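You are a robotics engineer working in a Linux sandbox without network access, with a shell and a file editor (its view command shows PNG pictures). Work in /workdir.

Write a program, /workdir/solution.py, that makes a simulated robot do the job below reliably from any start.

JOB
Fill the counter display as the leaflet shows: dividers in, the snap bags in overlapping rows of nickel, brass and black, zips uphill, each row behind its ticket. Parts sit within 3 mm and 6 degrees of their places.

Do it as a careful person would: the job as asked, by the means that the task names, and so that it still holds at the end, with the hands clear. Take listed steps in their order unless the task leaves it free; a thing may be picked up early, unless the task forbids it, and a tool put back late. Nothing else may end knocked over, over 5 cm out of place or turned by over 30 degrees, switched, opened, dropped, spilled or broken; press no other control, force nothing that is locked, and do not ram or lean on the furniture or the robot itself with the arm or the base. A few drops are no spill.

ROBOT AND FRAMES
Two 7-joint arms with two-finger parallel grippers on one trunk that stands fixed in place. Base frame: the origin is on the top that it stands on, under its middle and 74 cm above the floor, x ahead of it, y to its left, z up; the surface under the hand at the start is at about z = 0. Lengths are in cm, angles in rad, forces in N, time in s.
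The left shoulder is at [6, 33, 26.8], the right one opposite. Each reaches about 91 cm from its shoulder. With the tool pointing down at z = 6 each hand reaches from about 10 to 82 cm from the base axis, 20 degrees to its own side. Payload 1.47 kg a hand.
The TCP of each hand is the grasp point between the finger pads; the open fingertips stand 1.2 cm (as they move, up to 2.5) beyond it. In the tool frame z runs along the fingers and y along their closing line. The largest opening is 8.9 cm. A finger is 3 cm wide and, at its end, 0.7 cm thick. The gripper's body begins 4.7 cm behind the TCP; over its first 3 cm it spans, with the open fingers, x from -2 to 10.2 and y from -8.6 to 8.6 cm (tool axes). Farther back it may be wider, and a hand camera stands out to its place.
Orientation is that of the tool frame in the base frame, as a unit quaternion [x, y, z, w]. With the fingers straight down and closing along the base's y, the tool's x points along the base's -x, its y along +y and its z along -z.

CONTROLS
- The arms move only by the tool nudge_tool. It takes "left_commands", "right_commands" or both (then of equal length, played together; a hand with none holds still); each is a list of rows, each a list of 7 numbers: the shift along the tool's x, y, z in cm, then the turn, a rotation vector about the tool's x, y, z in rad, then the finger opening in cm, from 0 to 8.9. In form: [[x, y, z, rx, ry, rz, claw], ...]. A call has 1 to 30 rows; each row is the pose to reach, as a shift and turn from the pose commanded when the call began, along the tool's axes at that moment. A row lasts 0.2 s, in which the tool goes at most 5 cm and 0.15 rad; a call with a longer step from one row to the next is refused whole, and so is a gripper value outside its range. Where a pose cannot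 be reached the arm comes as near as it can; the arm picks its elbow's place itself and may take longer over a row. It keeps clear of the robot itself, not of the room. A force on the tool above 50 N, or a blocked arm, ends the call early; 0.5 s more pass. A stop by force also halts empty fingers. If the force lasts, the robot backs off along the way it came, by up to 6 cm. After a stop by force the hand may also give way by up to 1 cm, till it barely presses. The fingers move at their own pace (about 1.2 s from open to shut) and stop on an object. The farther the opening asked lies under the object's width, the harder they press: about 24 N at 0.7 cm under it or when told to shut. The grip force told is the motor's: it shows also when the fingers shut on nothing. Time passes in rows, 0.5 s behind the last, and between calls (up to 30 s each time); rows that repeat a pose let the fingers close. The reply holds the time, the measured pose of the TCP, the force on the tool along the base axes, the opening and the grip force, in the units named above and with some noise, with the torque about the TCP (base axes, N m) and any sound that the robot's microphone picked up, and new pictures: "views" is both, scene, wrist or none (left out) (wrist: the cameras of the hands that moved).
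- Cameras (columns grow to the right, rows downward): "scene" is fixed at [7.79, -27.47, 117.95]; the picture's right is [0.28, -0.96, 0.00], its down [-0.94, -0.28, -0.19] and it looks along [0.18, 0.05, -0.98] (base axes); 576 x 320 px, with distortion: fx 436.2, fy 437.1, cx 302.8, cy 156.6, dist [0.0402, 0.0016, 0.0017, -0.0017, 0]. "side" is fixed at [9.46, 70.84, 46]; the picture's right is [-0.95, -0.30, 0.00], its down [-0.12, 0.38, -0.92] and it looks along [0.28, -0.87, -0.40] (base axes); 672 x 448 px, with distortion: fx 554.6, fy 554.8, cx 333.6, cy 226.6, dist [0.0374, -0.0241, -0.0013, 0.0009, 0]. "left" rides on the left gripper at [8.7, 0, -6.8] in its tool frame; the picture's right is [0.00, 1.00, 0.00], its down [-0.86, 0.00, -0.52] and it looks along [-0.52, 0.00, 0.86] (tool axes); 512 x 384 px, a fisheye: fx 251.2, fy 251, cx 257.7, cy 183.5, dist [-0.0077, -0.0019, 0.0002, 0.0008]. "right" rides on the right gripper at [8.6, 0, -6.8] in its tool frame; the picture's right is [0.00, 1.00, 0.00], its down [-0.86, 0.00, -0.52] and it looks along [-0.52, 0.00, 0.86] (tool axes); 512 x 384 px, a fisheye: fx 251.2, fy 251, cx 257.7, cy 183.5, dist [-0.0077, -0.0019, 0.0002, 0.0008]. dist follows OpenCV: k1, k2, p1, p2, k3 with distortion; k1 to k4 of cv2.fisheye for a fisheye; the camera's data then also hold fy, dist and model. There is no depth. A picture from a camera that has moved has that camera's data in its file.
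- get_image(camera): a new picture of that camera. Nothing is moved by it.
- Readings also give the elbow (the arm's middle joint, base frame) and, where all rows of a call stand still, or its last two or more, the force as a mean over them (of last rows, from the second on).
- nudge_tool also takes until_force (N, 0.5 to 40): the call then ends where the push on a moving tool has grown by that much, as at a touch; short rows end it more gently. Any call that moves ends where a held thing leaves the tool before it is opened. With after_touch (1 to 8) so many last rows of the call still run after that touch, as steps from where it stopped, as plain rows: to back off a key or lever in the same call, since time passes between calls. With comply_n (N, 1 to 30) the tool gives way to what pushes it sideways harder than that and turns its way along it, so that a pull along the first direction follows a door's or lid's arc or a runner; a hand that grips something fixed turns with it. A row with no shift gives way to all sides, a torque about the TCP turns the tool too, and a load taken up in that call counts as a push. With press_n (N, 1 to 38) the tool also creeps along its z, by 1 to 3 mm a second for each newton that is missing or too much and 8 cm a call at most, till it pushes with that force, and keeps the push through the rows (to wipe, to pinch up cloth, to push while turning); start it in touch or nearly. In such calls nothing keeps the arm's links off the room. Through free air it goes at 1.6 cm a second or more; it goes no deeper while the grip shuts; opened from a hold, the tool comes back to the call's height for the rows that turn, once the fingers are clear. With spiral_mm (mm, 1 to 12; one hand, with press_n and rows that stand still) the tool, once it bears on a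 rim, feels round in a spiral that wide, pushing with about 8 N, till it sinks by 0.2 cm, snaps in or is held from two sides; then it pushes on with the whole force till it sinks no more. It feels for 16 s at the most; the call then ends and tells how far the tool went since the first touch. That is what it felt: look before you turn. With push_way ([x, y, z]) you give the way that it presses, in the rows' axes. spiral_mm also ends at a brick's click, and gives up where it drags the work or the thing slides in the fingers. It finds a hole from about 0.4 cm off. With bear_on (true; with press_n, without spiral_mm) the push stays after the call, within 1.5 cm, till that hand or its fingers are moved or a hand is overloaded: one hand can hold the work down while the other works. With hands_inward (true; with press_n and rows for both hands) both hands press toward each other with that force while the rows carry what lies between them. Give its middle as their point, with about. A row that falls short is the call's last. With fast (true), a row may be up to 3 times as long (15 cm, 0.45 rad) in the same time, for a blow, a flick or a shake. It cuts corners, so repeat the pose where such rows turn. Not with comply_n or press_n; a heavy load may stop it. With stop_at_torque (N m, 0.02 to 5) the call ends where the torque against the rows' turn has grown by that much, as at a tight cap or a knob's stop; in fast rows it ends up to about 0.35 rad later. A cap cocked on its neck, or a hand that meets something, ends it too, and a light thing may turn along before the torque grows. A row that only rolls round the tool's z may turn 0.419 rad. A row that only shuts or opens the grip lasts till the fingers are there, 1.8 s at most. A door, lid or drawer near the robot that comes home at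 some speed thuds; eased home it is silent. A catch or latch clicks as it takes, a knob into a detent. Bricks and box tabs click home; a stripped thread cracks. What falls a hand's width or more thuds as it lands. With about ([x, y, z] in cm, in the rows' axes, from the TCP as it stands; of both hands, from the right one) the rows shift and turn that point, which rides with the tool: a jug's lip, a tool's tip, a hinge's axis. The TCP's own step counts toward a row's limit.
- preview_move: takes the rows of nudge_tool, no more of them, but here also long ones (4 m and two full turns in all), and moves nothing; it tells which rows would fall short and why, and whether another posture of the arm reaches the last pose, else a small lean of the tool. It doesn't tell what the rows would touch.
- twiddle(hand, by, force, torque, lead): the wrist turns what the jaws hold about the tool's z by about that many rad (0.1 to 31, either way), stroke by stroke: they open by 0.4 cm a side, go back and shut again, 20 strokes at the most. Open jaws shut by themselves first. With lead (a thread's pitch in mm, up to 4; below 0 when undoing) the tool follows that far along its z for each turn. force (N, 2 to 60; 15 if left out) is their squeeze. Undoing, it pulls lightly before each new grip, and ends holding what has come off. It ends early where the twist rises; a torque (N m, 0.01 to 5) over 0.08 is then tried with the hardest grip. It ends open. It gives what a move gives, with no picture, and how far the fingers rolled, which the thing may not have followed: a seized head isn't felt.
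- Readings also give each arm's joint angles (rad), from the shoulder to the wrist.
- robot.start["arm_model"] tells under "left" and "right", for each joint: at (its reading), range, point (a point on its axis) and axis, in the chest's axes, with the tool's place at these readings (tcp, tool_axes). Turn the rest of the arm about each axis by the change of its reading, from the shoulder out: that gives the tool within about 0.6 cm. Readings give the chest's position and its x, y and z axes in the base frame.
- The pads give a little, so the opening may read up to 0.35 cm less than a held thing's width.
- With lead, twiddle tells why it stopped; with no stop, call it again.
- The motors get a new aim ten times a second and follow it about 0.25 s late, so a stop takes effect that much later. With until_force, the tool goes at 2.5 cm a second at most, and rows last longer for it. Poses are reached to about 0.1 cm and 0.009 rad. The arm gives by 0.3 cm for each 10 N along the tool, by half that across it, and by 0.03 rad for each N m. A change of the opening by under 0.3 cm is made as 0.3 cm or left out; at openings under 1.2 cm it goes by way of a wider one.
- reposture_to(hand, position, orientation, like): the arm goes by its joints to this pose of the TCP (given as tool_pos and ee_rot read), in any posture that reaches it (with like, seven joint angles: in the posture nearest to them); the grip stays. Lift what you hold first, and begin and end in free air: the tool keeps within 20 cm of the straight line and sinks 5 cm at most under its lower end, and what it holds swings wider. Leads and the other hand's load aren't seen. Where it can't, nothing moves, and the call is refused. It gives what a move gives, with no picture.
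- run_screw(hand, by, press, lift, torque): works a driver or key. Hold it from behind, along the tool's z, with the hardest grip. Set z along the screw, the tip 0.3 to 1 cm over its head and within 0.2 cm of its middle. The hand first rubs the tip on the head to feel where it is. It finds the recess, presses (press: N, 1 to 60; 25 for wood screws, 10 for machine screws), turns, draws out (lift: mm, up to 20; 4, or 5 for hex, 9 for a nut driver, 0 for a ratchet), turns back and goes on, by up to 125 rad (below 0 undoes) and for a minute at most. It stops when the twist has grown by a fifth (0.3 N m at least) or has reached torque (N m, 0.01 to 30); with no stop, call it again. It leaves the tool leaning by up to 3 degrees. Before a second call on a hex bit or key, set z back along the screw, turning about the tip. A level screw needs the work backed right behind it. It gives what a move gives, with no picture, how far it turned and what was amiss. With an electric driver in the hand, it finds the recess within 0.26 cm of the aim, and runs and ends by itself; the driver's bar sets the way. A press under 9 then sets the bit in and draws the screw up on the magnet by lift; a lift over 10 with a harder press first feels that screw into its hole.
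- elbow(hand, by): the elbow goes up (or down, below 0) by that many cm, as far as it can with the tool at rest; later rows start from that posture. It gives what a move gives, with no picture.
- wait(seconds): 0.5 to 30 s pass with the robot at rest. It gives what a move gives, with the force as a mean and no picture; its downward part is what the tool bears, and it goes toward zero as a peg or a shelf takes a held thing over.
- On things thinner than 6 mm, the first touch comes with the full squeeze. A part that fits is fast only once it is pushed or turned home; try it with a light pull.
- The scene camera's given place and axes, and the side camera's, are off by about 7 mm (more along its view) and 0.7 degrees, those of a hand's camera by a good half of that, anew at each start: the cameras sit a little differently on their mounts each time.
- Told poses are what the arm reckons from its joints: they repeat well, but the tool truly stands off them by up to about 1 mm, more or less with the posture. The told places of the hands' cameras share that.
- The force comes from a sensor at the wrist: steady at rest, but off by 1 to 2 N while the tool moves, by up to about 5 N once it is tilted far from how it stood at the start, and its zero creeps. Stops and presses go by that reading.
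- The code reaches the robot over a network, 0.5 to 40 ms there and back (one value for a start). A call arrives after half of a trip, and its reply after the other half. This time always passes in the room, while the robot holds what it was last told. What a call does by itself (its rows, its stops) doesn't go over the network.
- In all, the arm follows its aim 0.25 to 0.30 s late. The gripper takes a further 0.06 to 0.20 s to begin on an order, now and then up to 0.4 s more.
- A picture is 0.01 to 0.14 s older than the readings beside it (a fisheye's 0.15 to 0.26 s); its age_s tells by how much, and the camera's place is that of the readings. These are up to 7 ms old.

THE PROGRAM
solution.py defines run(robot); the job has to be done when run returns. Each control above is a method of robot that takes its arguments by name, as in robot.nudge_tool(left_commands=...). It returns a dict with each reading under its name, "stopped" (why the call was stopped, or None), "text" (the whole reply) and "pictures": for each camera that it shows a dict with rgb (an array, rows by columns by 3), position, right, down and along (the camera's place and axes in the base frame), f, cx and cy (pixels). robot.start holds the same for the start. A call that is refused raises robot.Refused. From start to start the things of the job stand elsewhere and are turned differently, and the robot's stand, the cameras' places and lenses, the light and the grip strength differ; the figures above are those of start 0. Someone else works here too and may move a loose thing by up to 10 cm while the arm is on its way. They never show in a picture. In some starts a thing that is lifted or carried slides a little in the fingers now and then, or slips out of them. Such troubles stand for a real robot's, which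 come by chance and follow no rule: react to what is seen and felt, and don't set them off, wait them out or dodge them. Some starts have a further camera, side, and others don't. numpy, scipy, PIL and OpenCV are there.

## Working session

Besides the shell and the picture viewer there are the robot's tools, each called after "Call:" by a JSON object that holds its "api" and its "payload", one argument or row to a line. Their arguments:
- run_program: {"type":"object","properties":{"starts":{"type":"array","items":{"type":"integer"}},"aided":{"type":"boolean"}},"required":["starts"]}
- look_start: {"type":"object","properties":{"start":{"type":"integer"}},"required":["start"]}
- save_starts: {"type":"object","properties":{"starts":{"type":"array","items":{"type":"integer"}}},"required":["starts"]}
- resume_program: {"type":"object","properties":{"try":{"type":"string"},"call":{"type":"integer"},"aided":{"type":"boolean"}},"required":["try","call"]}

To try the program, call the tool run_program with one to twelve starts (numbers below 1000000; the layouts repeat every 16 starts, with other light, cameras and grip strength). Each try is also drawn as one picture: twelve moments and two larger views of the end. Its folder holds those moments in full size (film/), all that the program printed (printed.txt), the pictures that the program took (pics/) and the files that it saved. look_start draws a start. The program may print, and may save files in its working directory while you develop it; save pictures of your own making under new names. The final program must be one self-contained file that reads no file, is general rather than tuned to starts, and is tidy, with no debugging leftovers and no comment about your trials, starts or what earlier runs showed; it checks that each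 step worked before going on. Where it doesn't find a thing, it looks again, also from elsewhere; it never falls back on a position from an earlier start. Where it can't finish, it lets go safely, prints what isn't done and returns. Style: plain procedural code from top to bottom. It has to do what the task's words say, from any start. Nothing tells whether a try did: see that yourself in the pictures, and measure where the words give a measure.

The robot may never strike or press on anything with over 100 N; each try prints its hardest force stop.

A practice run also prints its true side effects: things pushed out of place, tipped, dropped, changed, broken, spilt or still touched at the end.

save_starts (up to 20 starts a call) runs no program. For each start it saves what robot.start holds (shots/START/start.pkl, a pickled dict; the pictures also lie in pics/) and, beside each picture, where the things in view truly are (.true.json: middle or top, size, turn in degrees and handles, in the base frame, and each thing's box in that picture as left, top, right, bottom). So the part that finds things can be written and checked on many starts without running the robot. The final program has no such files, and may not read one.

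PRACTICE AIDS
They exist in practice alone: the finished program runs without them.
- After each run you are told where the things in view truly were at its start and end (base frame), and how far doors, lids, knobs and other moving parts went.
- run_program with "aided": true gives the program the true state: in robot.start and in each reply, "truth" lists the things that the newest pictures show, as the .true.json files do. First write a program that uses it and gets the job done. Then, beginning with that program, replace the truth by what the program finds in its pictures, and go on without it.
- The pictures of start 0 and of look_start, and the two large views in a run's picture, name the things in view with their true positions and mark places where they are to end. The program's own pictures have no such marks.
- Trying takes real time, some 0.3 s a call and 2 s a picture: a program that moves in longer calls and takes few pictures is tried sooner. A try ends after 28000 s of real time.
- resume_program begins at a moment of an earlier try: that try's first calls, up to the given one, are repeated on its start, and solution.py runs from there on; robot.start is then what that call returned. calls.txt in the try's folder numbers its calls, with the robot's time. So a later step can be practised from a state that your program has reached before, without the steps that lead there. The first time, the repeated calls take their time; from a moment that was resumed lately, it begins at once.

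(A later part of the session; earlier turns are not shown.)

View /workdir/v/all0.png

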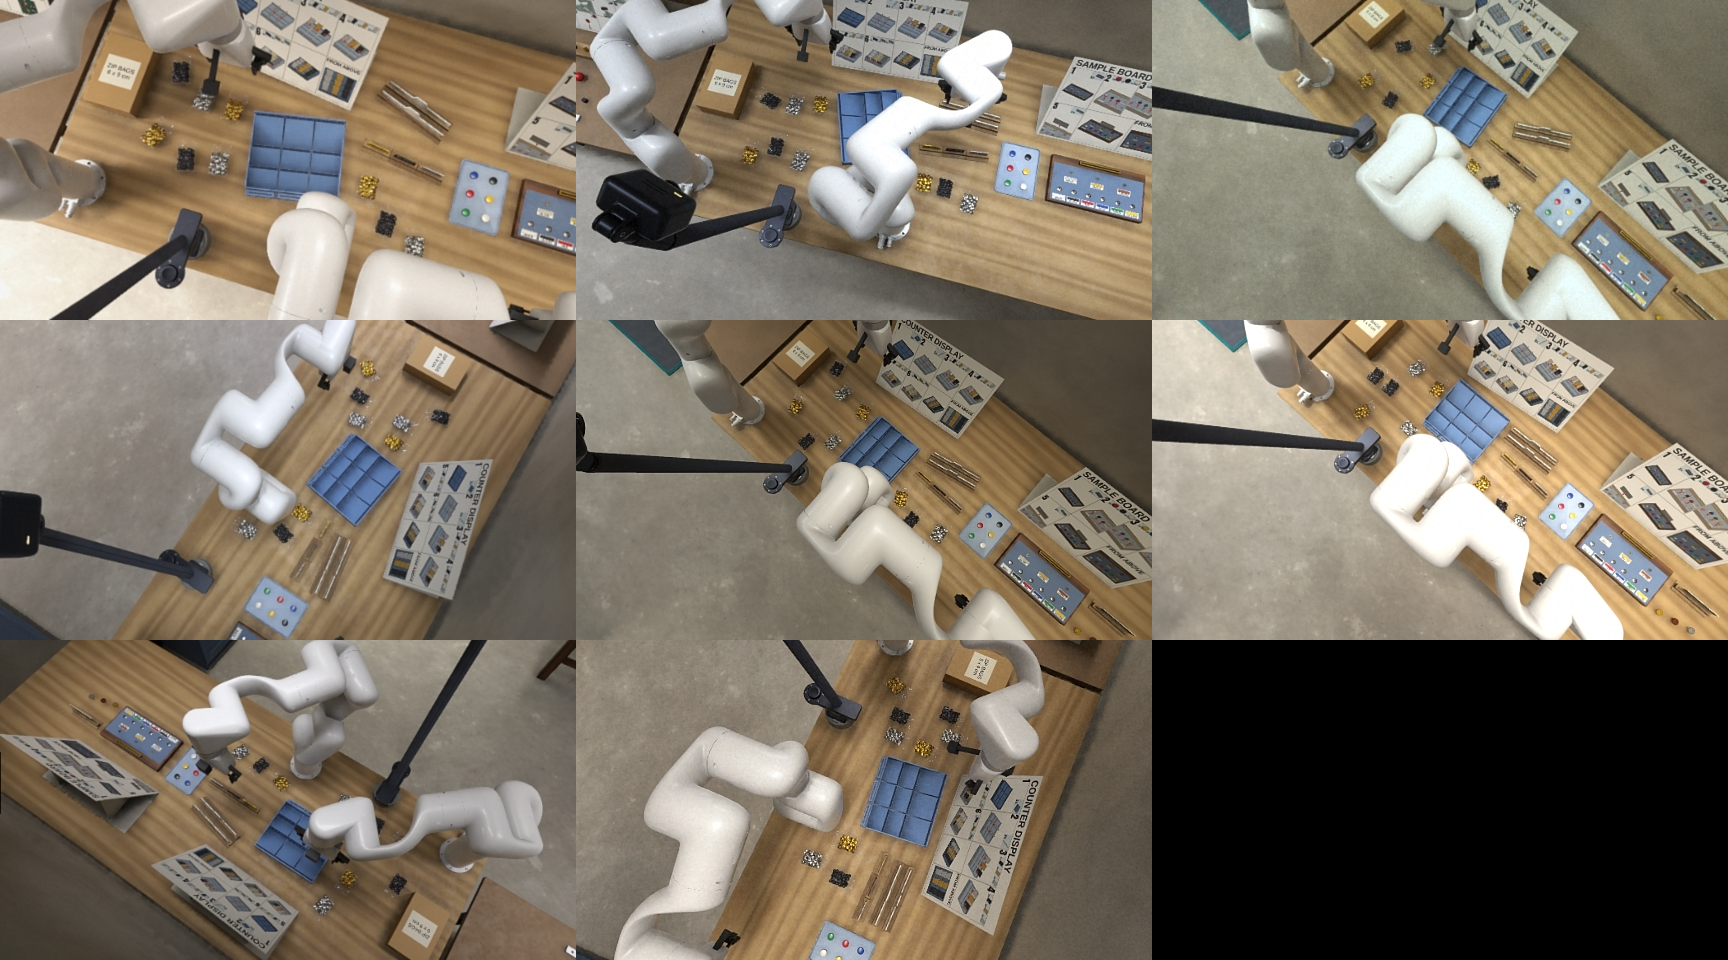

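View /workdir/v/all1.png

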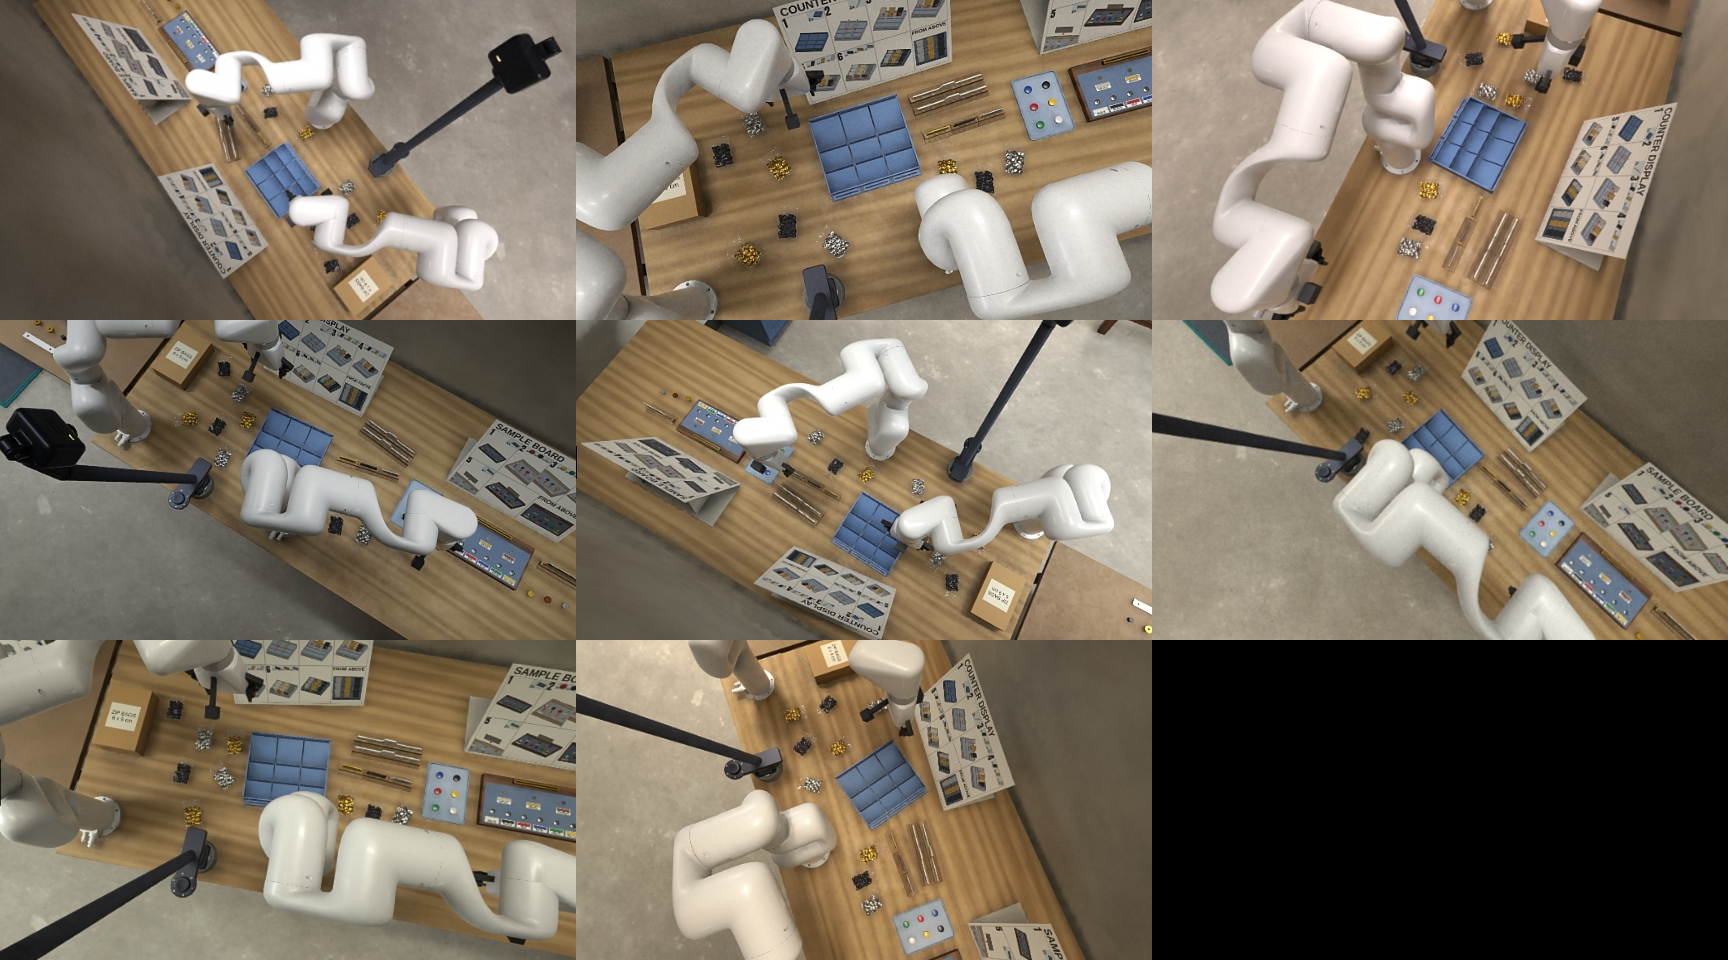

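```bash
cd /workdir; grep -E -- '---|counter display|divider' v/truth.txt | cut -c1-110 | sed 's/counter display/cd/'; python3 - <<'E'
import re
import matplotlib
E
```

```text
--- 0 L [38.98, -3.86, 33.3] [0.0, 1.0, 0.0, 0.0] R [6.82, -73.05, 34.04] [0.0, 1.0, 0.0, 0.0] chest [-0.01, 0
    cd [28.5, -19.9, 2.3] [25.0, 22.7, 4.6] -80.0 0 [0.0, 4.6]
    cd leaflet [58.6, -11.0, 13.3] [42.0, 19.3, 26.5] -98.0 0 [0.0, 26.5]
    row divider [49.6, -46.9, 2.7] [0.3, 20.0, 4.6] -22.0 0 [0.4, 5.0]
    row divider [53.0, -48.3, 2.7] [0.3, 20.0, 4.6] -22.0 0 [0.4, 5.0]
--- 1 L [46.28, -0.18, 28.92] [0.0, 1.0, 0.0, 0.0] R [36.29, -44.99, 35.17] [0.0, 1.0, 0.0, 0.001] chest [0.01
    cd [35.8, -19.7, 2.3] [25.0, 22.7, 4.6] 19.0 0 [0.0, 4.6]
    cd leaflet [66.0, -19.9, 13.3] [42.0, 19.3, 26.5] -86.0 0 [0.0, 26.5]
    row divider [45.9, -50.6, 2.7] [0.3, 20.0, 4.6] -3.0 0 [0.4, 5.0]
    row divider [49.5, -50.8, 2.7] [0.3, 20.0, 4.6] -3.0 0 [0.4, 5.0]
--- 2 L [45.88, -6.2, 22.46] [0.0, 1.0, 0.0, 0.0] R [6.83, -73.0, 32.96] [0.0, 1.0, 0.001, 0.0] chest [0.01, -
    cd [35.9, -18.2, 2.3] [25.0, 22.7, 4.6] -172.0 0 [0.0, 4.6]
    cd leaflet [64.1, -12.3, 13.3] [42.0, 19.3, 26.5] -88.0 0 [0.0, 26.5]
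    row divider [46.1, -48.2, 2.7] [0.3, 20.0, 4.6] 31.0 0 [0.4, 5.0]
    row divider [49.2, -46.4, 2.7] [0.3, 20.0, 4.6] 31.0 0 [0.4, 5.0]
--- 3 L [6.83, 73.07, 30.39] [0.0, 1.0, 0.0, 0.0] R [46.19, 2.88, 29.82] [0.0, 1.0, 0.0, 0.0] chest [0.0, -0.0
    cd [27.7, 55.5, 2.3] [25.0, 22.7, 4.6] -99.0 0 [0.0, 4.6]
    row divider [35.4, 25.5, 2.7] [0.3, 20.0, 4.6] 7.0 0 [0.4, 5.0]
    row divider [39.0, 26.0, 2.7] [0.3, 20.0, 4.6] 7.0 0 [0.4, 5.0]
--- 4 L [46.26, -2.13, 31.77] [0.0, 1.0, 0.0, 0.0] R [6.83, -73.05, 33.18] [0.001, 1.0, 0.0, 0.001] chest [-0.
    cd [27.5, -19.5, 2.3] [25.0, 22.7, 4.6] 180.0 0 [0.0, 4.6]
    cd leaflet [61.8, -17.5, 13.3] [42.0, 19.3, 26.5] -85.0 0 [0.0, 26.5]
    row divider [41.0, -46.3, 2.7] [0.3, 20.0, 4.6] 11.0 0 [0.4, 5.0]
    row divider [44.6, -45.7, 2.7] [0.3, 20.0, 4.6] 11.0 0 [0.4, 5.0]
--- 5 L [45.67, -7.61, 26.18] [-0.001, 1.0, 0.0, 0.001] R [6.8, -73.06, 28.08] [0.001, 1.0, 0.0, 0.001] chest 
    cd [33.0, -19.9, 2.3] [25.0, 22.7, 4.6] -89.0 0 [0.0, 4.6]
    cd leaflet [60.7, -26.7, 13.3] [42.0, 19.3, 26.5] -83.0 0 [0.0, 26.5]
    row divider [40.1, -45.4, 2.7] [0.3, 20.0, 4.6] 2.0 0 [0.4, 5.0]
    row divider [43.7, -45.3, 2.7] [0.3, 20.0, 4.6] 2.0 0 [0.4, 5.0]
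--- 6 L [38.45, -7.24, 32.1] [0.0, 1.0, 0.0, -0.001] R [34.72, -45.23, 33.66] [-0.002, 1.0, -0.001, -0.001] ch
    cd [32.9, -18.0, 2.3] [25.0, 22.7, 4.6] -89.0 0 [0.0, 4.6]
    row divider [42.6, -48.2, 2.7] [0.3, 20.0, 4.6] -12.0 0 [0.4, 5.0]
    row divider [46.1, -48.9, 2.7] [0.3, 20.0, 4.6] -12.0 0 [0.4, 5.0]
--- 7 L [46.08, -4.71, 22.35] [0.0, 1.0, 0.0, 0.0] R [6.83, -73.04, 28.41] [0.0, 1.0, 0.001, 0.0] chest [-0.01
    cd [31.5, -18.4, 2.3] [25.0, 22.7, 4.6] -83.0 0 [0.0, 4.6]
    cd leaflet [57.1, -22.3, 13.3] [42.0, 19.3, 26.5] -86.0 0 [0.0, 26.5]
    row divider [39.0, -48.0, 2.7] [0.3, 20.0, 4.6] 0.0 0 [0.4, 5.0]
    row divider [42.6, -48.0, 2.7] [0.3, 20.0, 4.6] 0.0 0 [0.4, 5.0]
--- 8 L [38.94, -4.31, 32.43] [0.0, 1.0, 0.0, 0.001] R [40.19, -49.91, 29.77] [-0.002, 1.0, 0.001, -0.001] che
    cd [36.7, -20.9, 2.3] [25.0, 22.7, 4.6] -91.0 0 [0.0, 4.6]
    divider rest [45.0, -50.3, 0.8] [21.8, 7.6, 1.6] -113.0 0 [0.0, 1.6]
    row divider [43.3, -49.6, 2.7] [0.3, 20.0, 4.6] -23.0 0 [0.4, 5.0]
    row divider [46.7, -51.0, 2.7] [0.3, 20.0, 4.6] -23.0 0 [0.4, 5.0]
--- 9 L [45.9, -5.81, 22.34] [0.0, 1.0, 0.0, 0.0] R [6.82, -73.04, 29.83] [0.001, 1.0, 0.0, 0.0] chest [-0.02,
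    cd [33.8, -19.4, 2.3] [25.0, 22.7, 4.6] -88.0 0 [0.0, 4.6]
    cd leaflet [60.5, -28.1, 13.3] [42.0, 19.3, 26.5] -87.0 0 [0.0, 26.5]
    row divider [40.9, -45.8, 2.7] [0.3, 20.0, 4.6] 4.0 0 [0.4, 5.0]
    row divider [44.5, -45.5, 2.7] [0.3, 20.0, 4.6] 4.0 0 [0.4, 5.0]
--- 10 L [38.65, -6.31, 28.25] [0.0, 1.0, 0.0, 0.0] R [6.85, -73.04, 26.51] [0.0, 1.0, 0.0, 0.0] chest [-0.02,
    cd [26.9, -20.4, 2.3] [25.0, 22.7, 4.6] -96.0 0 [0.0, 4.6]
    row divider [41.3, -48.4, 2.7] [0.3, 20.0, 4.6] -7.0 0 [0.4, 5.0]
    row divider [44.8, -48.8, 2.7] [0.3, 20.0, 4.6] -7.0 0 [0.4, 5.0]
--- 11 L [38.45, -7.49, 33.69] [0.0, 1.0, 0.0, -0.001] R [18.62, -71.01, 30.49] [0.0, 1.0, 0.0, 0.0] chest [-0
    cd [27.3, -20.2, 2.3] [25.0, 22.7, 4.6] -84.0 0 [0.0, 4.6]
    row divider [47.1, -49.2, 2.7] [0.3, 20.0, 4.6] -7.0 0 [0.4, 5.0]
    row divider [50.7, -49.7, 2.7] [0.3, 20.0, 4.6] -7.0 0 [0.4, 5.0]
--- 12 L [38.66, -6.11, 29.51] [0.0, 1.0, 0.0, 0.0] R [38.59, -53.53, 31.41] [0.0, 1.0, 0.0, 0.0] chest [-0.01
    cd [39.0, -17.7, 2.3] [25.0, 22.7, 4.6] 87.0 0 [0.0, 4.6]
    divider rest [43.4, -49.5, 0.8] [21.8, 7.6, 1.6] -96.0 0 [0.0, 1.6]
    row divider [41.6, -49.3, 2.7] [0.3, 20.0, 4.6] -6.0 0 [0.4, 5.0]
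    row divider [45.2, -49.7, 2.7] [0.3, 20.0, 4.6] -6.0 0 [0.4, 5.0]
--- 13 L [46.16, -2.88, 34.11] [0.001, 1.0, 0.0, 0.0] R [6.79, -73.01, 32.56] [0.0, 1.0, 0.001, 0.0] chest [0.
    cd [26.7, -21.3, 2.3] [25.0, 22.7, 4.6] -95.0 0 [0.0, 4.6]
    row divider [40.7, -49.1, 2.7] [0.3, 20.0, 4.6] -5.0 0 [0.4, 5.0]
    row divider [44.3, -49.4, 2.7] [0.3, 20.0, 4.6] -5.0 0 [0.4, 5.0]
--- 14 L [38.49, -7.14, 34.34] [0.001, 1.0, 0.0, 0.0] R [6.82, -73.03, 31.14] [0.0, 1.0, 0.0, 0.0] chest [0.02
    cd [29.9, -20.6, 2.3] [25.0, 22.7, 4.6] -86.0 0 [0.0, 4.6]
    row divider [41.4, -50.1, 2.7] [0.3, 20.0, 4.6] -2.0 0 [0.4, 5.0]
    row divider [45.0, -50.2, 2.7] [0.3, 20.0, 4.6] -2.0 0 [0.4, 5.0]
--- 15 L [45.49, -8.61, 28.48] [-0.001, 1.0, 0.0, 0.0] R [6.87, -73.05, 29.28] [-0.002, 1.0, 0.0, 0.0] chest [
    cd [36.6, -20.2, 2.3] [25.0, 22.7, 4.6] 15.0 0 [0.0, 4.6]
    cd leaflet [65.8, -16.5, 13.3] [42.0, 19.3, 26.5] -95.0 0 [0.0, 26.5]
    row divider [40.4, -47.5, 2.7] [0.3, 20.0, 4.6] -6.0 0 [0.4, 5.0]
    row divider [44.0, -47.9, 2.7] [0.3, 20.0, 4.6] -6.0 0 [0.4, 5.0]Traceback (most recent call last):
  File "<stdin>", line 2, in <module>
ModuleNotFoundError: No module named 'matplotlib'
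```

Call:
{"api": "look_start", "payload": {
  "start": 3
}}

```text
time_s: 0.0
left_tool_pos: [6.83, 73.07, 30.39]
left_ee_rot: [0.0, 1.0, 0.0, 0.0]
left_contact_force: [0.0, 0.0, 0.0]
left_torque: [0.0, 0.0, 0.0]
left_finger_gap: 8.88
left_grip_force: 0.1
left_joint angles: [-1.497, -0.265, -0.047, 2.098, -0.012, 1.309, 1.602]
left_elbow: [5.6, 30.42, 56.49]
right_tool_pos: [46.19, 2.88, 29.82]
right_ee_rot: [0.0, 1.0, 0.0, 0.0]
right_contact_force: [0.0, 0.0, 0.0]
right_torque: [0.0, 0.0, 0.0]
right_finger_gap: 8.88
right_grip_force: 0.0
right_joint angles: [0.609, 0.208, 0.136, 1.585, -0.028, 1.351, -2.393]
right_elbow: [14.68, -26.02, 54.41]
chest position: [0.0, -0.01, 26.78]
chest axes: [[1.0, 0.0, 0.0], [0.0, 1.0, 0.0], [0.0, 0.0, 1.0]]
pictures: runs/002_start3/pics/000_scene.png, runs/002_start3/pics/000_right.png, runs/002_start3/pics/000_left.png, runs/002_start3/pics/000_side.png
```

```bash
cd /workdir; python3 -c "
from PIL import Image
W=Image.new('RGB',(1300,900))
for n,p in zip(['scene','side','left','right'],[(0,0),(600,0),(0,460),(600,460)]):
    W.paste(Image.open(f'runs/002_start3/pics/000_{n}.png'),p)
W.save('v/a.png')
"; grep -E -- '---|bag|ticket' v/truth.txt | cut -c1-70 | sed 's/\[5.1, 8.8, 1.7\]//; s/\[6.0, 0.2, 3.6\]//; s/snap bag//; s/, 0.9\]/]/; s/, 2.2\]/]/; s/ 1 \[-0.1.*//; s/ 0 \[0.4.*//' | tr -d '\n' | sed 's/---/\n---/g; s/   */ /g'
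```

```text
--- 0 L [38.98, -3.86, 33.3] [0.0, 1.0, 0.0, 0.0] R [6.82, -73.05, 34. black [19.7, -47.9] -93.0 black [20.9, 9.1] -74.0 black [44.1, 18.7] -73.0 black ticket [36.5, -48.2] -98.0 brass [24.5, 18.8] -117.0 brass [25.9, -40.8] 90.0 brass [37.9, 0.6] -91.0 brass ticket [37.6, -40.5] -98.0 nickel [15.8, -56.4] -79.0 nickel [22.3, 0.0] -80.0 nickel [38.5, 9.4] -94.0 nickel ticket [35.4, -55.9] -98.0
--- 1 L [46.28, -0.18, 28.92] [0.0, 1.0, 0.0, 0.0] R [36.29, -44.99, 3 black [21.9, -47.7] -91.0 black [21.9, 10.2] -87.0 black [36.7, 17.9] -17.0 black ticket [33.9, -48.3] -84.0 brass [16.8, 17.5] -92.0 brass [22.0, -40.8] -88.0 brass [40.4, 0.0] -85.0 brass ticket [33.0, -40.5] -84.0 nickel [18.9, -56.4] -98.0 nickel [19.0, 0.8] -96.0 nickel [37.6, 8.6] -88.0 nickel ticket [34.8, -56.0] -84.0
--- 2 L [45.88, -6.2, 22.46] [0.0, 1.0, 0.0, 0.0] R [6.83, -73.0, 32.9 black [18.6, 4.6] -75.0 black [22.2, -46.1] -125.0 black [37.9, 16.5] -123.0 black ticket [33.4, -45.2] -86.0 brass [17.5, 16.5] -103.0 brass [21.2, -36.8] -84.0 brass [34.3, -0.7] -91.0 brass ticket [33.0, -37.4] -86.0 nickel [14.7, -9.3] -113.0 nickel [19.9, -57.7] -78.0 nickel [47.1, 6.9] -98.0 nickel ticket [33.9, -53.0] -86.0
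--- 3 L [6.83, 73.07, 30.39] [0.0, 1.0, 0.0, 0.0] R [46.19, 2.88, 29.8 black [15.1, 83.0] -94.0 black [18.0, 26.2] -106.0 black [41.9, 91.4] 102.0 black ticket [28.5, 27.0] -90.0 brass [11.8, 93.4] -132.0 brass [19.8, 35.7] -95.0 brass [34.1, 74.3] -97.0 brass ticket [28.5, 34.8] -90.0 nickel [5.1, 20.9] 91.0 nickel [19.0, 75.0] -78.0 nickel [33.1, 82.4] -85.0 nickel ticket [28.5, 19.2] -90.0
--- 4 L [46.26, -2.13, 31.77] [0.0, 1.0, 0.0, 0.0] R [6.83, -73.05, 33 black [13.1, 6.0] -97.0 black [17.5, -46.4] -91.0 black [44.6, 19.2] -77.0 black ticket [32.7, -47.1] -91.0 brass [20.7, 20.1] -74.0 brass [21.0, -37.5] -63.0 brass [37.8, -2.3] -75.0 brass ticket [32.8, -39.3] -91.0 nickel [20.0, -1.9] -87.0 nickel [20.9, -57.5] -82.0 nickel [37.9, 9.6] -96.0 nickel ticket [32.6, -54.9] -91.0
--- 5 L [45.67, -7.61, 26.18] [-0.001, 1.0, 0.0, 0.001] R [6.8, -73.06 black [18.1, -50.8] -73.0 black [24.8, 19.2] -88.0 black [25.3, 11.5] -88.0 black ticket [32.8, -49.8] -93.0 brass [10.6, 12.6] -116.0 brass [20.4, -40.4] -96.0 brass [36.9, -2.5] -81.0 brass ticket [33.2, -42.1] -93.0 nickel [16.9, -6.1] 177.0 nickel [17.0, -60.4] 118.0 nickel [37.6, 9.1] -104.0 nickel ticket [32.5, -57.6] -93.0
--- 6 L [38.45, -7.24, 32.1] [0.0, 1.0, 0.0, -0.001] R [34.72, -45.23, black [13.3, 3.2] -85.0 black [17.0, -48.2] -105.0 black [28.0, 19.9] -95.0 black ticket [32.4, -49.0] -90.0 brass [12.7, 14.5] 160.0 brass [17.5, -37.6] 161.0 brass [36.4, 4.3] -95.0 brass ticket [32.5, -41.2] -90.0 nickel [12.1, -11.5] -72.0 nickel [16.7, -58.6] -109.0 nickel [48.7, 1.6] -103.0 nickel ticket [32.4, -56.8] -90.0 ticket rest [32.4, -49.0, 0.8] [23.4, 4.0, 1.6] -90.0 0 [0.0, 1.6]
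--- 7 L [46.08, -4.71, 22.35] [0.0, 1.0, 0.0, 0.0] R [6.83, -73.04, 28 black [19.6, 7.8] -91.0 black [23.8, -50.0] -87.0 black [35.1, 15.1] -92.0 black ticket [33.5, -48.0] -90.0 brass [13.8, 17.1] -112.0 brass [19.6, -39.0] 96.0 brass [31.6, 0.6] -97.0 brass ticket [33.5, -40.2] -90.0 nickel [12.9, -48.0] -82.0 nickel [20.8, 0.6] -92.0 nickel [38.6, 7.9] -91.0 nickel ticket [33.5, -55.8] -90.0
--- 8 L [38.94, -4.31, 32.43] [0.0, 1.0, 0.0, 0.001] R [40.19, -49.91, black [24.4, -48.3] -117.0 black [25.5, 10.3] -96.0 black [43.3, 19.3] -114.0 black ticket [33.5, -48.0] -90.0 brass [14.1, 18.1] -65.0 brass [17.8, -30.7] -91.0 brass [37.5, -2.7] -85.0 brass ticket [33.5, -40.2] -90.0 nickel [18.3, -1.3] -85.0 nickel [18.6, -57.1] -85.0 nickel [40.8, 8.6] -74.0 nickel ticket [33.5, -55.8] -90.0
--- 9 L [45.9, -5.81, 22.34] [0.0, 1.0, 0.0, 0.0] R [6.82, -73.04, 29. black [17.5, -48.1] -101.0 black [19.9, 5.5] -103.0 black [43.0, 18.4] -89.0 black ticket [33.5, -47.3] -86.0 brass [15.1, 17.6] -49.0 brass [23.1, -39.5] -99.0 brass [35.6, 4.7] -67.0 brass ticket [33.1, -39.6] -86.0 nickel [11.8, -4.8] -49.0 nickel [20.6, -57.8] -113.0 nickel [49.4, 8.8] -73.0 nickel ticket [34.0, -55.1] -86.0
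--- 10 L [38.65, -6.31, 28.25] [0.0, 1.0, 0.0, 0.0] R [6.85, -73.04, 2 black [14.2, 7.4] 121.0 black [20.4, -50.1] 89.0 black [48.8, 14.6] -83.0 black ticket [33.4, -47.7] -94.0 brass [19.4, -39.9] -73.0 brass [22.9, 19.7] -74.0 brass [33.7, -1.9] -89.0 brass ticket [33.9, -39.9] -94.0 nickel [21.1, -57.6] -81.0 nickel [22.5, -2.1] 91.0 nickel [37.2, 8.6] -94.0 nickel ticket [32.8, -55.4] -94.0
--- 11 L [38.45, -7.49, 33.69] [0.0, 1.0, 0.0, -0.001] R [18.62, -71.0 black [13.6, -48.2] -70.0 black [22.5, 7.1] -90.0 black [42.9, 18.4] -57.0 black ticket [36.8, -48.0] -77.0 brass [18.3, 18.3] 33.0 brass [23.8, -39.4] -100.0 brass [30.3, -0.9] -78.0 brass ticket [35.0, -40.4] -77.0 nickel [13.3, -1.1] -80.0 nickel [16.1, -58.6] -84.0 nickel [37.7, 7.2] -93.0 nickel ticket [38.5, -55.6] -77.0
--- 12 L [38.66, -6.11, 29.51] [0.0, 1.0, 0.0, 0.0] R [38.59, -53.53, black [17.5, 4.2] -73.0 black [23.6, -44.9] -97.0 black [41.5, 16.9] -64.0 black ticket [33.5, -48.0] -90.0 brass [19.0, -31.6] 68.0 brass [22.8, 18.9] -68.0 brass [31.9, -0.1] -84.0 brass ticket [33.5, -40.2] -90.0 nickel [14.9, -10.9] -65.0 nickel [16.4, -59.0] -111.0 nickel [35.8, 7.8] -96.0 nickel ticket [33.5, -55.8] -90.0
--- 13 L [46.16, -2.88, 34.11] [0.001, 1.0, 0.0, 0.0] R [6.79, -73.01, black [11.0, 5.5] -76.0 black [20.2, -47.6] -86.0 black [40.2, 17.8] -90.0 black ticket [33.5, -48.0] -90.0 brass [20.5, -39.5] -82.0 brass [23.8, 17.5] -121.0 brass [34.4] 173.0 brass ticket [33.5, -40.2] -90.0 nickel [13.3, -57.6] -110.0 nickel [22.8, -1.0] -108.0 nickel [44.9, 9.7] -84.0 nickel ticket [33.5, -55.8] -90.0
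--- 14 L [38.49, -7.14, 34.34] [0.001, 1.0, 0.0, 0.0] R [6.82, -73.03, black [22.7, -49.0] -99.0 black [24.8, 11.8] -90.0 black [45.0, 19.4] -87.0 black ticket [34.3, -47.9] -95.0 brass [12.2, 5.5] -70.0 brass [24.4, -40.1] -84.0 brass [36.9, -2.2] -81.0 brass ticket [34.9, -40.1] -95.0 nickel [24.1, -58.1] -108.0 nickel [25.5, -0.7] -37.0 nickel [36.8, 7.9] -82.0 nickel ticket [33.6, -55.6] -95.0
--- 15 L [45.49, -8.61, 28.48] [-0.001, 1.0, 0.0, 0.0] R [6.87, -73.05 black [15.0, 4.4] -56.0 black [19.6, -48.9] -85.0 black [27.6, 16.0] 121.0 black ticket [33.5, -48.0] -90.0 brass [15.5, 16.8] -96.0 brass [24.8, -41.4] -89.0 brass [27.2, -1.1] -80.0 brass ticket [33.5, -40.2] -90.0 nickel [12.4, -10.8] 56.0 nickel [20.0, -57.3] -75.0 nickel [46.9, 9.4] -81.0 nickel ticket [33.5, -55.8] -90.0
```

View /workdir/v/a.png

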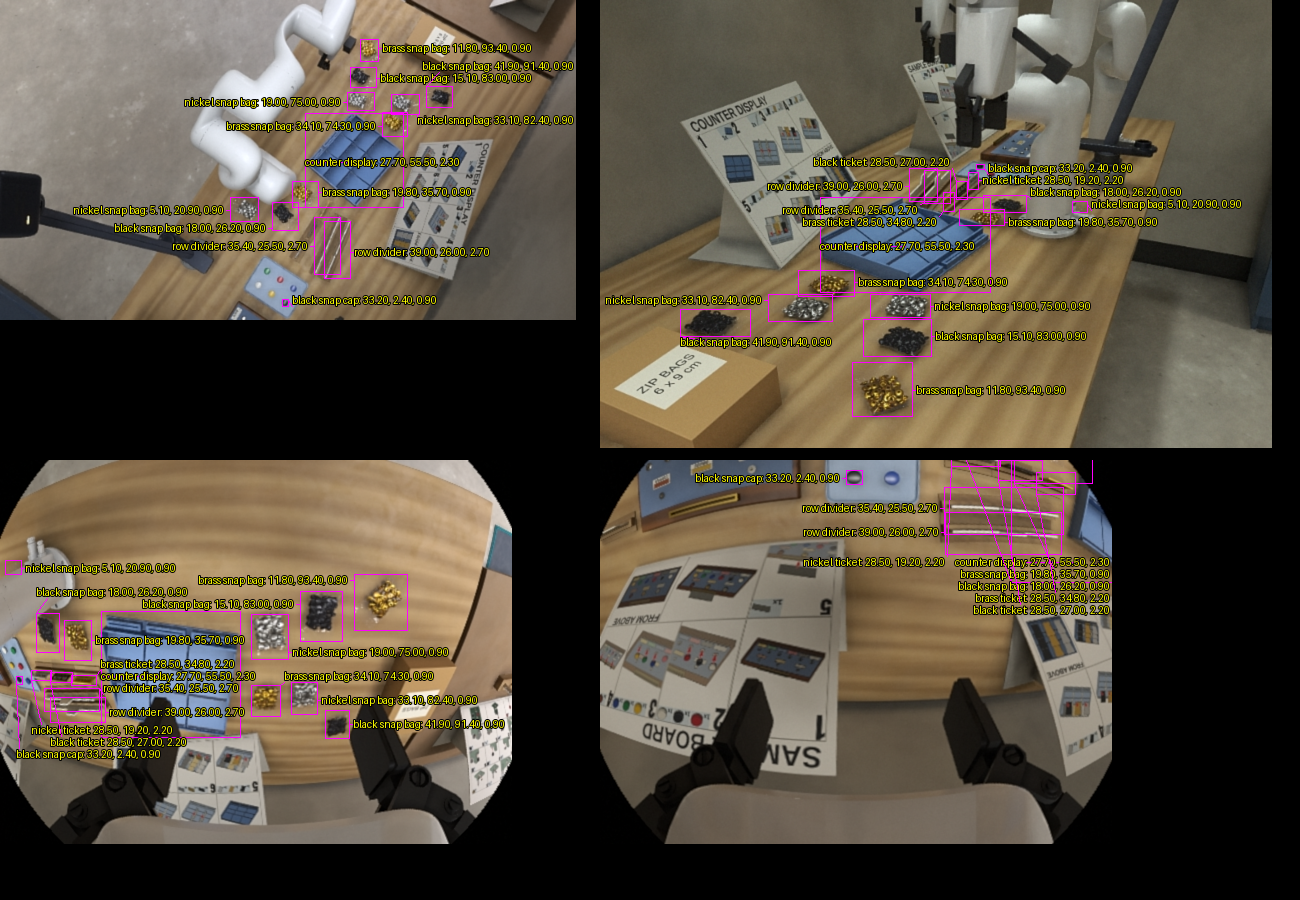

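```bash
mkdir -p /workdir/dev; cd /workdir/dev; cat > xbase.py <<'E'
import numpy as np, cv2, pickle
from scipy.spatial.transform import Rotation as Rot
def pose(r,h):
    return np.array(r[h+'_tool_pos'],float), Rot.from_quat(r[h+'_ee_rot']).as_matrix()
def downR(yaw_deg,tilt_deg=0):
    # yaw: direction in which the camera looks (tool -x), tilt: fingers swing toward that direction
    R0=np.diag([-1.,1,-1])
    return Rot.from_euler('z',yaw_deg,degrees=True).as_matrix()@Rot.from_euler('y',-tilt_deg,degrees=True).as_matrix()@R0
class X:
    def __init__(s,robot):
        s.robot=robot; s.r=robot.start; s.log=[]
        s.gap={h:min(8.9,s.r[h+'_finger_gap']) for h in('left','right')}
    def move(s,h,p,R,gap=None,step=4.5,**kw):
        if gap is not None: s.gap[h]=gap
        p0,R0=pose(s.r,h)
        if R is None: R=R0
        d=R0.T@(np.array(p,float)-p0); w=Rot.from_matrix(R0.T@R).as_rotvec()
        n=int(max(1,np.ceil(np.linalg.norm(d)/step),np.ceil(np.linalg.norm(w)/0.14)))
        if n>28:
            f=27/n
            s.move(h,p0+R0@d*f,R0@Rot.from_rotvec(w*f).as_matrix(),step=step,**kw)
            if s.r['stopped']: return s.r
            return s.move(h,p,R,step=step,**kw)
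        rows=[list(d*(i+1)/n)+list(w*(i+1)/n)+[s.gap[h]] for i in range(n)]
        rows=[[float(v) for v in r] for r in rows]
        s.r=s.robot.nudge_tool(**{h+'_commands':rows},**kw)
        p1,R1=pose(s.r,h)
        print(h,'t',s.r['time_s'],'to',np.round(p,2),'err',np.round(p1-p,2),'rot',np.round(Rot.from_matrix(R1@R.T).as_rotvec(),3),'F',s.r[h+'_contact_force'],'gap',s.r[h+'_finger_gap'],s.r[h+'_grip_force'],'q',s.r[h+'_joint angles'],s.r['stopped'] or '')
        return s.r
    def grip(s,h,gap):
        s.gap[h]=gap
        s.r=s.robot.nudge_tool(**{h+'_commands':[[0,0,0,0,0,0,gap]]})
        print('grip',gap,'->',s.r[h+'_finger_gap'],s.r[h+'_grip_force'],s.r[h+'_contact_force'],s.r[h+'_tool_pos'],s.r['stopped'] or '')
    def shot(s,h,tag=''):
        r=s.robot.get_image(camera=h)
        s.log.append((tag,h,r)); pickle.dump(s.log,open('log.pkl','wb'))
        return r
    def cam_at(s,h,target,dist,yaw,tilt):
        R=downR(yaw,tilt)
        c=np.array(target,float)-dist*R@np.array([-0.516,0,0.857])
        return s.move(h,c-R@np.array([8.6,0,-6.8]),R)
E
cat > e1.py <<'E'
def run(robot):
    x=X(robot)
    print(robot.start.keys())
    x.move('left',[30,25,33],downR(0))
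    x.move('right',[30,-55,34],downR(0))
    # leaflet
    n=np.array([np.cos(np.radians(-8)),np.sin(np.radians(-8)),0]); t=np.array([-n[1],n[0],0])
    c=np.array([57,-11,13.3])
    x.cam_at('right',c-t*10+[0,0,1],24,-8,20); r=x.shot('right','leaf1'); print(r['text']); print(r.keys())
    x.cam_at('right',c-t*0+[0,0,1],24,-8,20); x.shot('right','leaf2')
    x.cam_at('right',c+t*10+[0,0,1],24,-8,20); x.shot('right','leaf3')
    x.cam_at('right',c-t*14+[-4,0,-5],19,-8,10); x.shot('right','leaf4')
    x.cam_at('right',c+t*6+[-4,0,-5],19,-8,10); x.shot('right','leaf5')
    x.cam_at('right',[28.5,-19.9,2],26,10,-28); x.shot('right','disp_top')
    x.cam_at('right',[24,-20.5,2],20,10,0); x.shot('right','disp_front')
    x.cam_at('right',[28.5,-19.9,2],24,100,0); x.shot('right','disp_side')
    x.cam_at('right',[36.5,-48.2,2],24,0,0)
    x.cam_at('right',[36.5,-48.2,2],19,-8,10); x.shot('right','tickets')
    x.cam_at('right',[51,-47.5,2],21,-22,10); x.shot('right','div')
    x.cam_at('right',[51,-47.5,2],21,50,0); x.shot('right','div2')
    x.cam_at('right',[26,-43,1],20,0,-25); x.shot('right','bags')
    x.cam_at('left',[22,5,1],18,0,-25); x.shot('left','bags')
    x.cam_at('left',[38,5,1],18,0,-25); x.shot('left','bags')
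E
cat xbase.py e1.py > ../solution.py
```

```text
(no output)
```

Call:
{"api": "run_program", "payload": {
  "starts": [0],
  "aided": true
}}

```text
start 0: the program ran to its end; ended at 35 s after 31 calls; force stops 0; side effects: none; picture: runs/003_start0/film.png
truly, at the start (base frame, cm): counter display middle [28.5, -19.9, 2.3], turned -80.0 degrees; nickel snap bag middle [22.3, 0.0, 0.9], turned -80.0 degrees; nickel snap bag middle [38.5, 9.4, 0.9], turned -94.0 degrees; nickel snap bag middle [15.8, -56.4, 0.9], turned -79.0 degrees; brass snap bag middle [24.5, 18.8, 0.9], turned -117.0 degrees; brass snap bag middle [37.9, 0.6, 0.9], turned -91.0 degrees; brass snap bag middle [25.9, -40.8, 0.9], turned 90.0 degrees; black snap bag middle [20.9, 9.1, 0.9], turned -74.0 degrees; black snap bag middle [44.1, 18.7, 0.9], turned -73.0 degrees; black snap bag middle [19.7, -47.9, 0.9], turned -93.0 degrees; row divider middle [49.6, -46.9, 2.7], turned -22.0 degrees; row divider middle [53.0, -48.3, 2.7], turned -22.0 degrees; nickel ticket middle [35.4, -55.9, 2.2], turned -98.0 degrees; brass ticket middle [37.6, -40.5, 2.2], turned -98.0 degrees; black ticket middle [36.5, -48.2, 2.2], turned -98.0 degrees; counter display leaflet middle [58.6, -11.0, 13.3], turned -98.0 degrees
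truly, at the end (base frame, cm): counter display middle [28.5, -19.9, 2.3], turned -80.0 degrees; nickel snap bag middle [22.3, 0.0, 0.9], turned -80.0 degrees; nickel snap bag middle [38.5, 9.4, 0.9], turned -94.0 degrees; nickel snap bag middle [15.8, -56.4, 0.9], turned -79.0 degrees; brass snap bag middle [24.5, 18.8, 0.9], turned -117.0 degrees; brass snap bag middle [37.9, 0.6, 0.9], turned -91.0 degrees; brass snap bag middle [25.9, -40.8, 0.9], turned 90.0 degrees; black snap bag middle [20.9, 9.1, 0.9], turned -74.0 degrees; black snap bag middle [44.1, 18.7, 0.9], turned -73.0 degrees; black snap bag middle [19.7, -47.9, 0.9], turned -93.0 degrees; row divider middle [49.6, -46.9, 2.7], turned -22.0 degrees; row divider middle [53.0, -48.3, 2.7], turned -22.0 degrees; nickel ticket middle [35.4, -55.9, 2.2], turned -98.0 degrees; brass ticket middle [37.6, -40.5, 2.2], turned -98.0 degrees; black ticket middle [36.5, -48.2, 2.2], turned -98.0 degrees; ticket rest middle [36.5, -48.2, 0.8], turned -98.0 degrees
stopped', 'text', 'taken', 'truth', 'pictures'])
right t 8.4 to [48.82 -9.85 25.94] err [0.12 0.02 0.02] rot [-0.001 -0.002 -0.005] F [0.1, -0.4, -0.1] gap 8.88 0.1 q [-1.152, -1.236, 1.185, 2.112, 1.11, 1.358, 3.063] 
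right t 9.3 to [5.021e+01 5.000e-02 2.594e+01] err [-0.69 -4.61 -0.05] rot [-0.007 -0.001  0.006] F [0.4, 0.2, -0.3] gap 8.88 0.0 q [-1.47, -1.773, 0.897, 1.953, 1.545, 1.918, 3.06] 
right t 11.7 to [ 48.25 -24.47  17.43] err [-0.13  0.1  -0.04] rot [ 0.004 -0.004  0.001] F [0.2, -0.2, 0.1] gap 8.88 0.1 q [-1.574, -1.728, 1.114, 2.313, 1.482, 1.868, 2.569] 
right t 13.5 to [51.03 -4.66 17.43] err [ 0.12 -0.07 -0.03] rot [-0.001  0.006 -0.003] F [0.3, -0.3, 0.0] gap 8.88 0.1 q [-1.473, -1.684, 1.143, 1.906, 1.552, 1.841, 3.068] 
right t 16.1 to [ 31.47 -19.38  17.93] err [ 0.02  0.04 -0.15] rot [ 0.002 -0.004 -0.002] F [0.3, 0.4, 0.5] gap 8.88 0.1 q [-1.395, -1.522, 1.176, 2.203, 0.916, 2.213, 2.293] 
right t 18.4 to [ 22.31 -20.8   12.34] err [ 0.02 -0.04  0.1 ] rot [ 0.002 -0.002 -0.002] F [0.0, -0.4, 0.1] gap 8.88 0.1 q [-0.159, -1.283, 0.86, 2.991, 0.836, 1.381, 2.927] 
right t 21.4 to [ 29.16 -23.63  15.77] err [-0.02  0.08 -0.05] rot [-0.002  0.01   0.007] F [0.1, 0.0, 0.0] gap 8.88 0.0 q [-0.126, -0.813, 0.51, 2.841, 0.41, 1.091, 1.428] 
right t 24.5 to [ 32.72 -48.2   15.77] err [-0.15 -0.09 -0.02] rot [ 0.008 -0.004 -0.006] F [0.2, 0.0, 0.0] gap 8.88 0.1 q [-1.011, -0.532, 0.478, 2.697, 0.3, 0.949, 2.379] 
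right t 25.5 to [ 33.7  -47.81  11.13] err [0.03 0.01 0.05] rot [-0.01   0.003  0.006] F [0.2, -0.1, 0.4] gap 8.88 0.1 q [-0.935, -0.496, 0.49, 2.873, 0.501, 0.6, 2.396] 
right t 26.9 to [ 47.16 -45.95  12.64] err [ 0.08 -0.05  0.06] rot [ 0.002  0.001 -0.002] F [0.0, -0.3, 0.2] gap 8.88 0.0 q [-1.377, -0.15, 1.086, 2.491, 0.222, 0.557, 3.065] 
right t 29.4 to [ 49.56 -49.21  13.2 ] err [-0.07 -0.02 -0.03] rot [ 0.003 -0.005 -0.004] F [0.2, -0.2, 0.4] gap 8.88 0.1 q [-1.372, 0.202, 1.038, 2.208, -0.232, 0.838, 2.084] 
right t 31.4 to [ 28.81 -43.    11.1 ] err [-0.07  0.05 -0.05] rot [-0.002  0.001 -0.002] F [0.6, -0.2, 0.0] gap 8.88 0.1 q [-1.319, -0.403, 1.016, 2.613, 0.182, 1.171, 2.627] 
left t 33.5 to [25.02  5.    9.11] err [-0.01  0.01  0.01] rot [ 0.004 -0.001 -0.001] F [0.5, 0.2, -0.1] gap 8.88 0.1 q [0.829, 0.028, -0.033, 2.431, 0.358, 1.028, -2.587] 
left t 35.0 to [41.02  5.    9.11] err [ 0.04  0.02 -0.03] rot [ 0.002 -0.001 -0.   ] F [-0.2, 0.4, 0.0] gap 8.88 0.0 q [0.661, 0.391, -0.106, 1.925, 0.279, 1.218, -2.737]
```

```bash
cd /workdir; ls runs/003_start0 runs/003_start0/pics; head -c 2500 runs/003_start0/printed.txt; head -c 600 runs/003_start0/calls.txt
cat > dev/cam.py <<'E'
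import numpy as np, cv2
def project(c,P):
    P=np.asarray(P,float)
    M=np.stack([c['right'],c['down'],c['along']])
    q=(P-np.asarray(c['position']))@M.T
    k=c['dist']
    if c['model']=='fisheye':
        r=np.hypot(q[...,0],q[...,1])+1e-12; th=np.arctan2(r,q[...,2]); t2=th*th
        s=th*(1+t2*(k[0]+t2*(k[1]+t2*(k[2]+t2*k[3]))))/r
        x,y=q[...,0]*s,q[...,1]*s
    else:
        a,b=q[...,0]/q[...,2],q[...,1]/q[...,2]; r2=a*a+b*b; s=1+r2*(k[0]+r2*(k[1]+r2*k[4]))
        x=a*s+2*k[2]*a*b+k[3]*(r2+2*a*a); y=b*s+k[2]*(r2+2*b*b)+2*k[3]*a*b
    return np.stack([c['cx']+c['f']*x,c['cy']+c['fy']*y],-1)
def plane(c,o,u,v,ur,vr,res):
    # image with columns along u, rows along -v
    a=np.arange(ur[0],ur[1],res); b=np.arange(vr[1],vr[0],-res)
    P=np.asarray(o,float)+a[None,:,None]*np.asarray(u,float)+b[:,None,None]*np.asarray(v,float)
    m=project(c,P).astype(np.float32)
    return cv2.remap(c['rgb'],m[...,0],m[...,1],cv2.INTER_CUBIC)
def save(n,im): cv2.imwrite('/workdir/v/'+n+'.png',np.ascontiguousarray(im[...,::-1]))
def tile(ims,nc):
    h=max(i.shape[0] for i in ims); w=max(i.shape[1] for i in ims)
    W=np.zeros((h*((len(ims)+nc-1)//nc),w*nc,3),np.uint8)
    for k,i in enumerate(ims):
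        if i.ndim==2: i=np.repeat(i[...,None],3,2)
        W[k//nc*h:k//nc*h+i.shape[0],k%nc*w:k%nc*w+i.shape[1]]=i
    return W
def up(im,f): return cv2.resize(im,None,fx=f,fy=f,interpolation=cv2.INTER_CUBIC)
E
cd dev; python3 -c "
from cam import *
import pickle
L=pickle.load(open('../runs/003_start0/log.pkl','rb'))
ims=[r['pictures'][h]['rgb'][::-1,::-1] for t,h,r in L]
save('a',tile([up(ims[i],1.7) for i in (0,1,3,4)],2))
save('b',tile([up(ims[i],1.7) for i in (5,6,7,8)],2))
save('c',tile([up(ims[i],1.7) for i in (9,10,11,12)],2))
"
```

```text
runs/003_start0:
calls.txt
film
film.png
log.pkl
pics
printed.txt
solution.py

runs/003_start0/pics:
000_left.json
000_left.png
000_right.json
000_right.png
000_scene.json
000_scene.png
000_side.json
000_side.png
005_right.json
005_right.png
007_right.json
007_right.png
009_right.json
009_right.png
011_right.json
011_right.png
014_right.json
014_right.png
016_right.json
016_right.png
018_right.json
018_right.png
021_right.json
021_right.png
024_right.json
024_right.png
027_right.json
027_right.png
029_right.json
029_right.png
031_right.json
031_right.png
034_left.json
034_left.png
036_left.json
036_left.png
dict_keys(['stopped', 'text', 'time_s', 'left_tool_pos', 'left_ee_rot', 'left_contact_force', 'left_torque', 'left_finger_gap', 'left_grip_force', 'left_joint angles', 'left_elbow', 'right_tool_pos', 'right_ee_rot', 'right_contact_force', 'right_torque', 'right_finger_gap', 'right_grip_force', 'right_joint angles', 'right_elbow', 'chest position', 'chest axes', 'truth', 'pictures', 'arm_model'])
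left t 2.1 to [30 25 33] err [ 0.    0.04 -0.04] rot [-0.002  0.     0.   ] F [0.2, -0.3, 0.0] gap 8.88 0.1 q [0.583, -0.796, -0.168, 2.391, -0.117, 1.538, -2.674] 
right t 4.1 to [ 30 -55  34] err [0.06 0.01 0.04] rot [-0.002  0.004 -0.002] F [0.3, -0.2, -0.1] gap 8.88 0.1 q [-1.304, -0.578, 0.412, 2.194, 0.218, 1.489, 2.169] 
right t 7.2 to [ 47.42 -19.75  25.94] err [-0.06 -0.05  0.05] rot [ 0.001 -0.002  0.004] F [0.2, -0.1, 0.0] gap 8.88 0.0 q [-1.031, -1.028, 1.086, 2.337, 0.941, 1.157, 2.92] 
taken
dict_keys(['stopped', 'text', 'taken', 'truth', 'pictures'])
right t 8.4 to [48.82 -9.85 25.94] err [0.12 0.02 0.02] rot [-0.001 -0.002 -0.005] F [0.1, -0.4, -0.1] gap 8.88 0.1 q [-1.152, -1.236, 1.185, 2.112, 1.11, 1.358, 3.063] 
right t 9.3 to [5.021e+01 5.000e-02 2.594e+01] err [-0.69 -4.61 -0.05] rot [-0.007 -0.001  0.006] F [0.4, 0.2, -0.3] gap 8.88 0.0 q [-1.47, -1.773, 0.897, 1.953, 1.545, 1.918, 3.06] 
right t 11.7 to [ 48.25 -24.47  17.43] err [-0.13  0.1  -0.04] rot [ 0.004 -0.004  0.001] F [0.2, -0.2, 0.1] gap 8.88 0.1 q [-1.574, -1.728, 1.114, 2.313, 1.482, 1.868, 2.569] 
right t 13.5 to [51.03 -4.66 17.43] err [ 0.12 -0.07 -0.03] rot [-0.001  0.006 -0.003] F [0.3, -0.3, 0.0] gap 8.88 0.1 q [-1.473, -1.684, 1.143, 1.906, 1.552, 1.841, 3.068] 
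right t 16.1 to [ 31.47 -19.38  17.93] err [ 0.02  0.04 -0.15] rot [ 0.002 -0.004 -0.002] F [0.3, 0.4, 0.5] gap 8.88 0.1 q [-1.395, -1.522, 1.176, 2.203, 0.916, 2.213, 2.293] 
right t 18.4 to [ 22.31 -20.8   12.34] err [ 0.02 -0.04  0.1 ] rot [ 0.002 -0.002 -0.002] F [0.0, -0.4, 0.1] gap 8.88 0.1 q [-0.159, -1.283, 0.86, 2.991, 0.836, 1.381, 2.927] 
right t 21.4 to [ 29.16 -23.63  15.77] err [-0.02  0.08 -0.05] rot [-0.002  0.01   0.007] F [0.1, 0.0, 0.0] gap 8.88 0.0 q [-0.126, -0.813, 0.51, 2.841, 0.41, 1.091, 1.428] 
right t 24.5 to [ 32.72 -48.2   15.77] err [-0.15 -0.09 -0.02] rot [ 0.008 -0.004 -0.006] F [0.2, 0.0, 0.0] gap 8.88 0.1 q [-1.011, -0.532, 0.478, 2.697, 0.3, 0.949, 2.379] 
right t 25.5 to [ 33.7  -47.81  11.13] err [0.03 0.01 0.05] rot [-0.01   0.003  0.006] F [0.2, -0.1, 0.4] gap 8.88 0.1 q [-0.1 2.1 s nudge_tool
2 4.1 s nudge_tool
3 7.2 s nudge_tool
4 7.2 s get_image
5 8.4 s nudge_tool
6 8.4 s get_image
7 9.3 s nudge_tool
8 9.3 s get_image
9 11.7 s nudge_tool
10 11.7 s get_image
11 13.5 s nudge_tool
12 13.5 s get_image
13 16.1 s nudge_tool
14 16.1 s get_image
15 18.4 s nudge_tool
16 18.4 s get_image
17 21.4 s nudge_tool
18 21.4 s get_image
19 24.5 s nudge_tool
20 25.5 s nudge_tool
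21 25.5 s get_image
22 26.9 s nudge_tool
23 26.9 s get_image
24 29.4 s nudge_tool
25 29.4 s get_image
26 31.4 s nudge_tool
27 31.4 s get_image
28 33.5 s nudge_tool
29 33.5 s get_image
30 35.0 s nudge_tool
```

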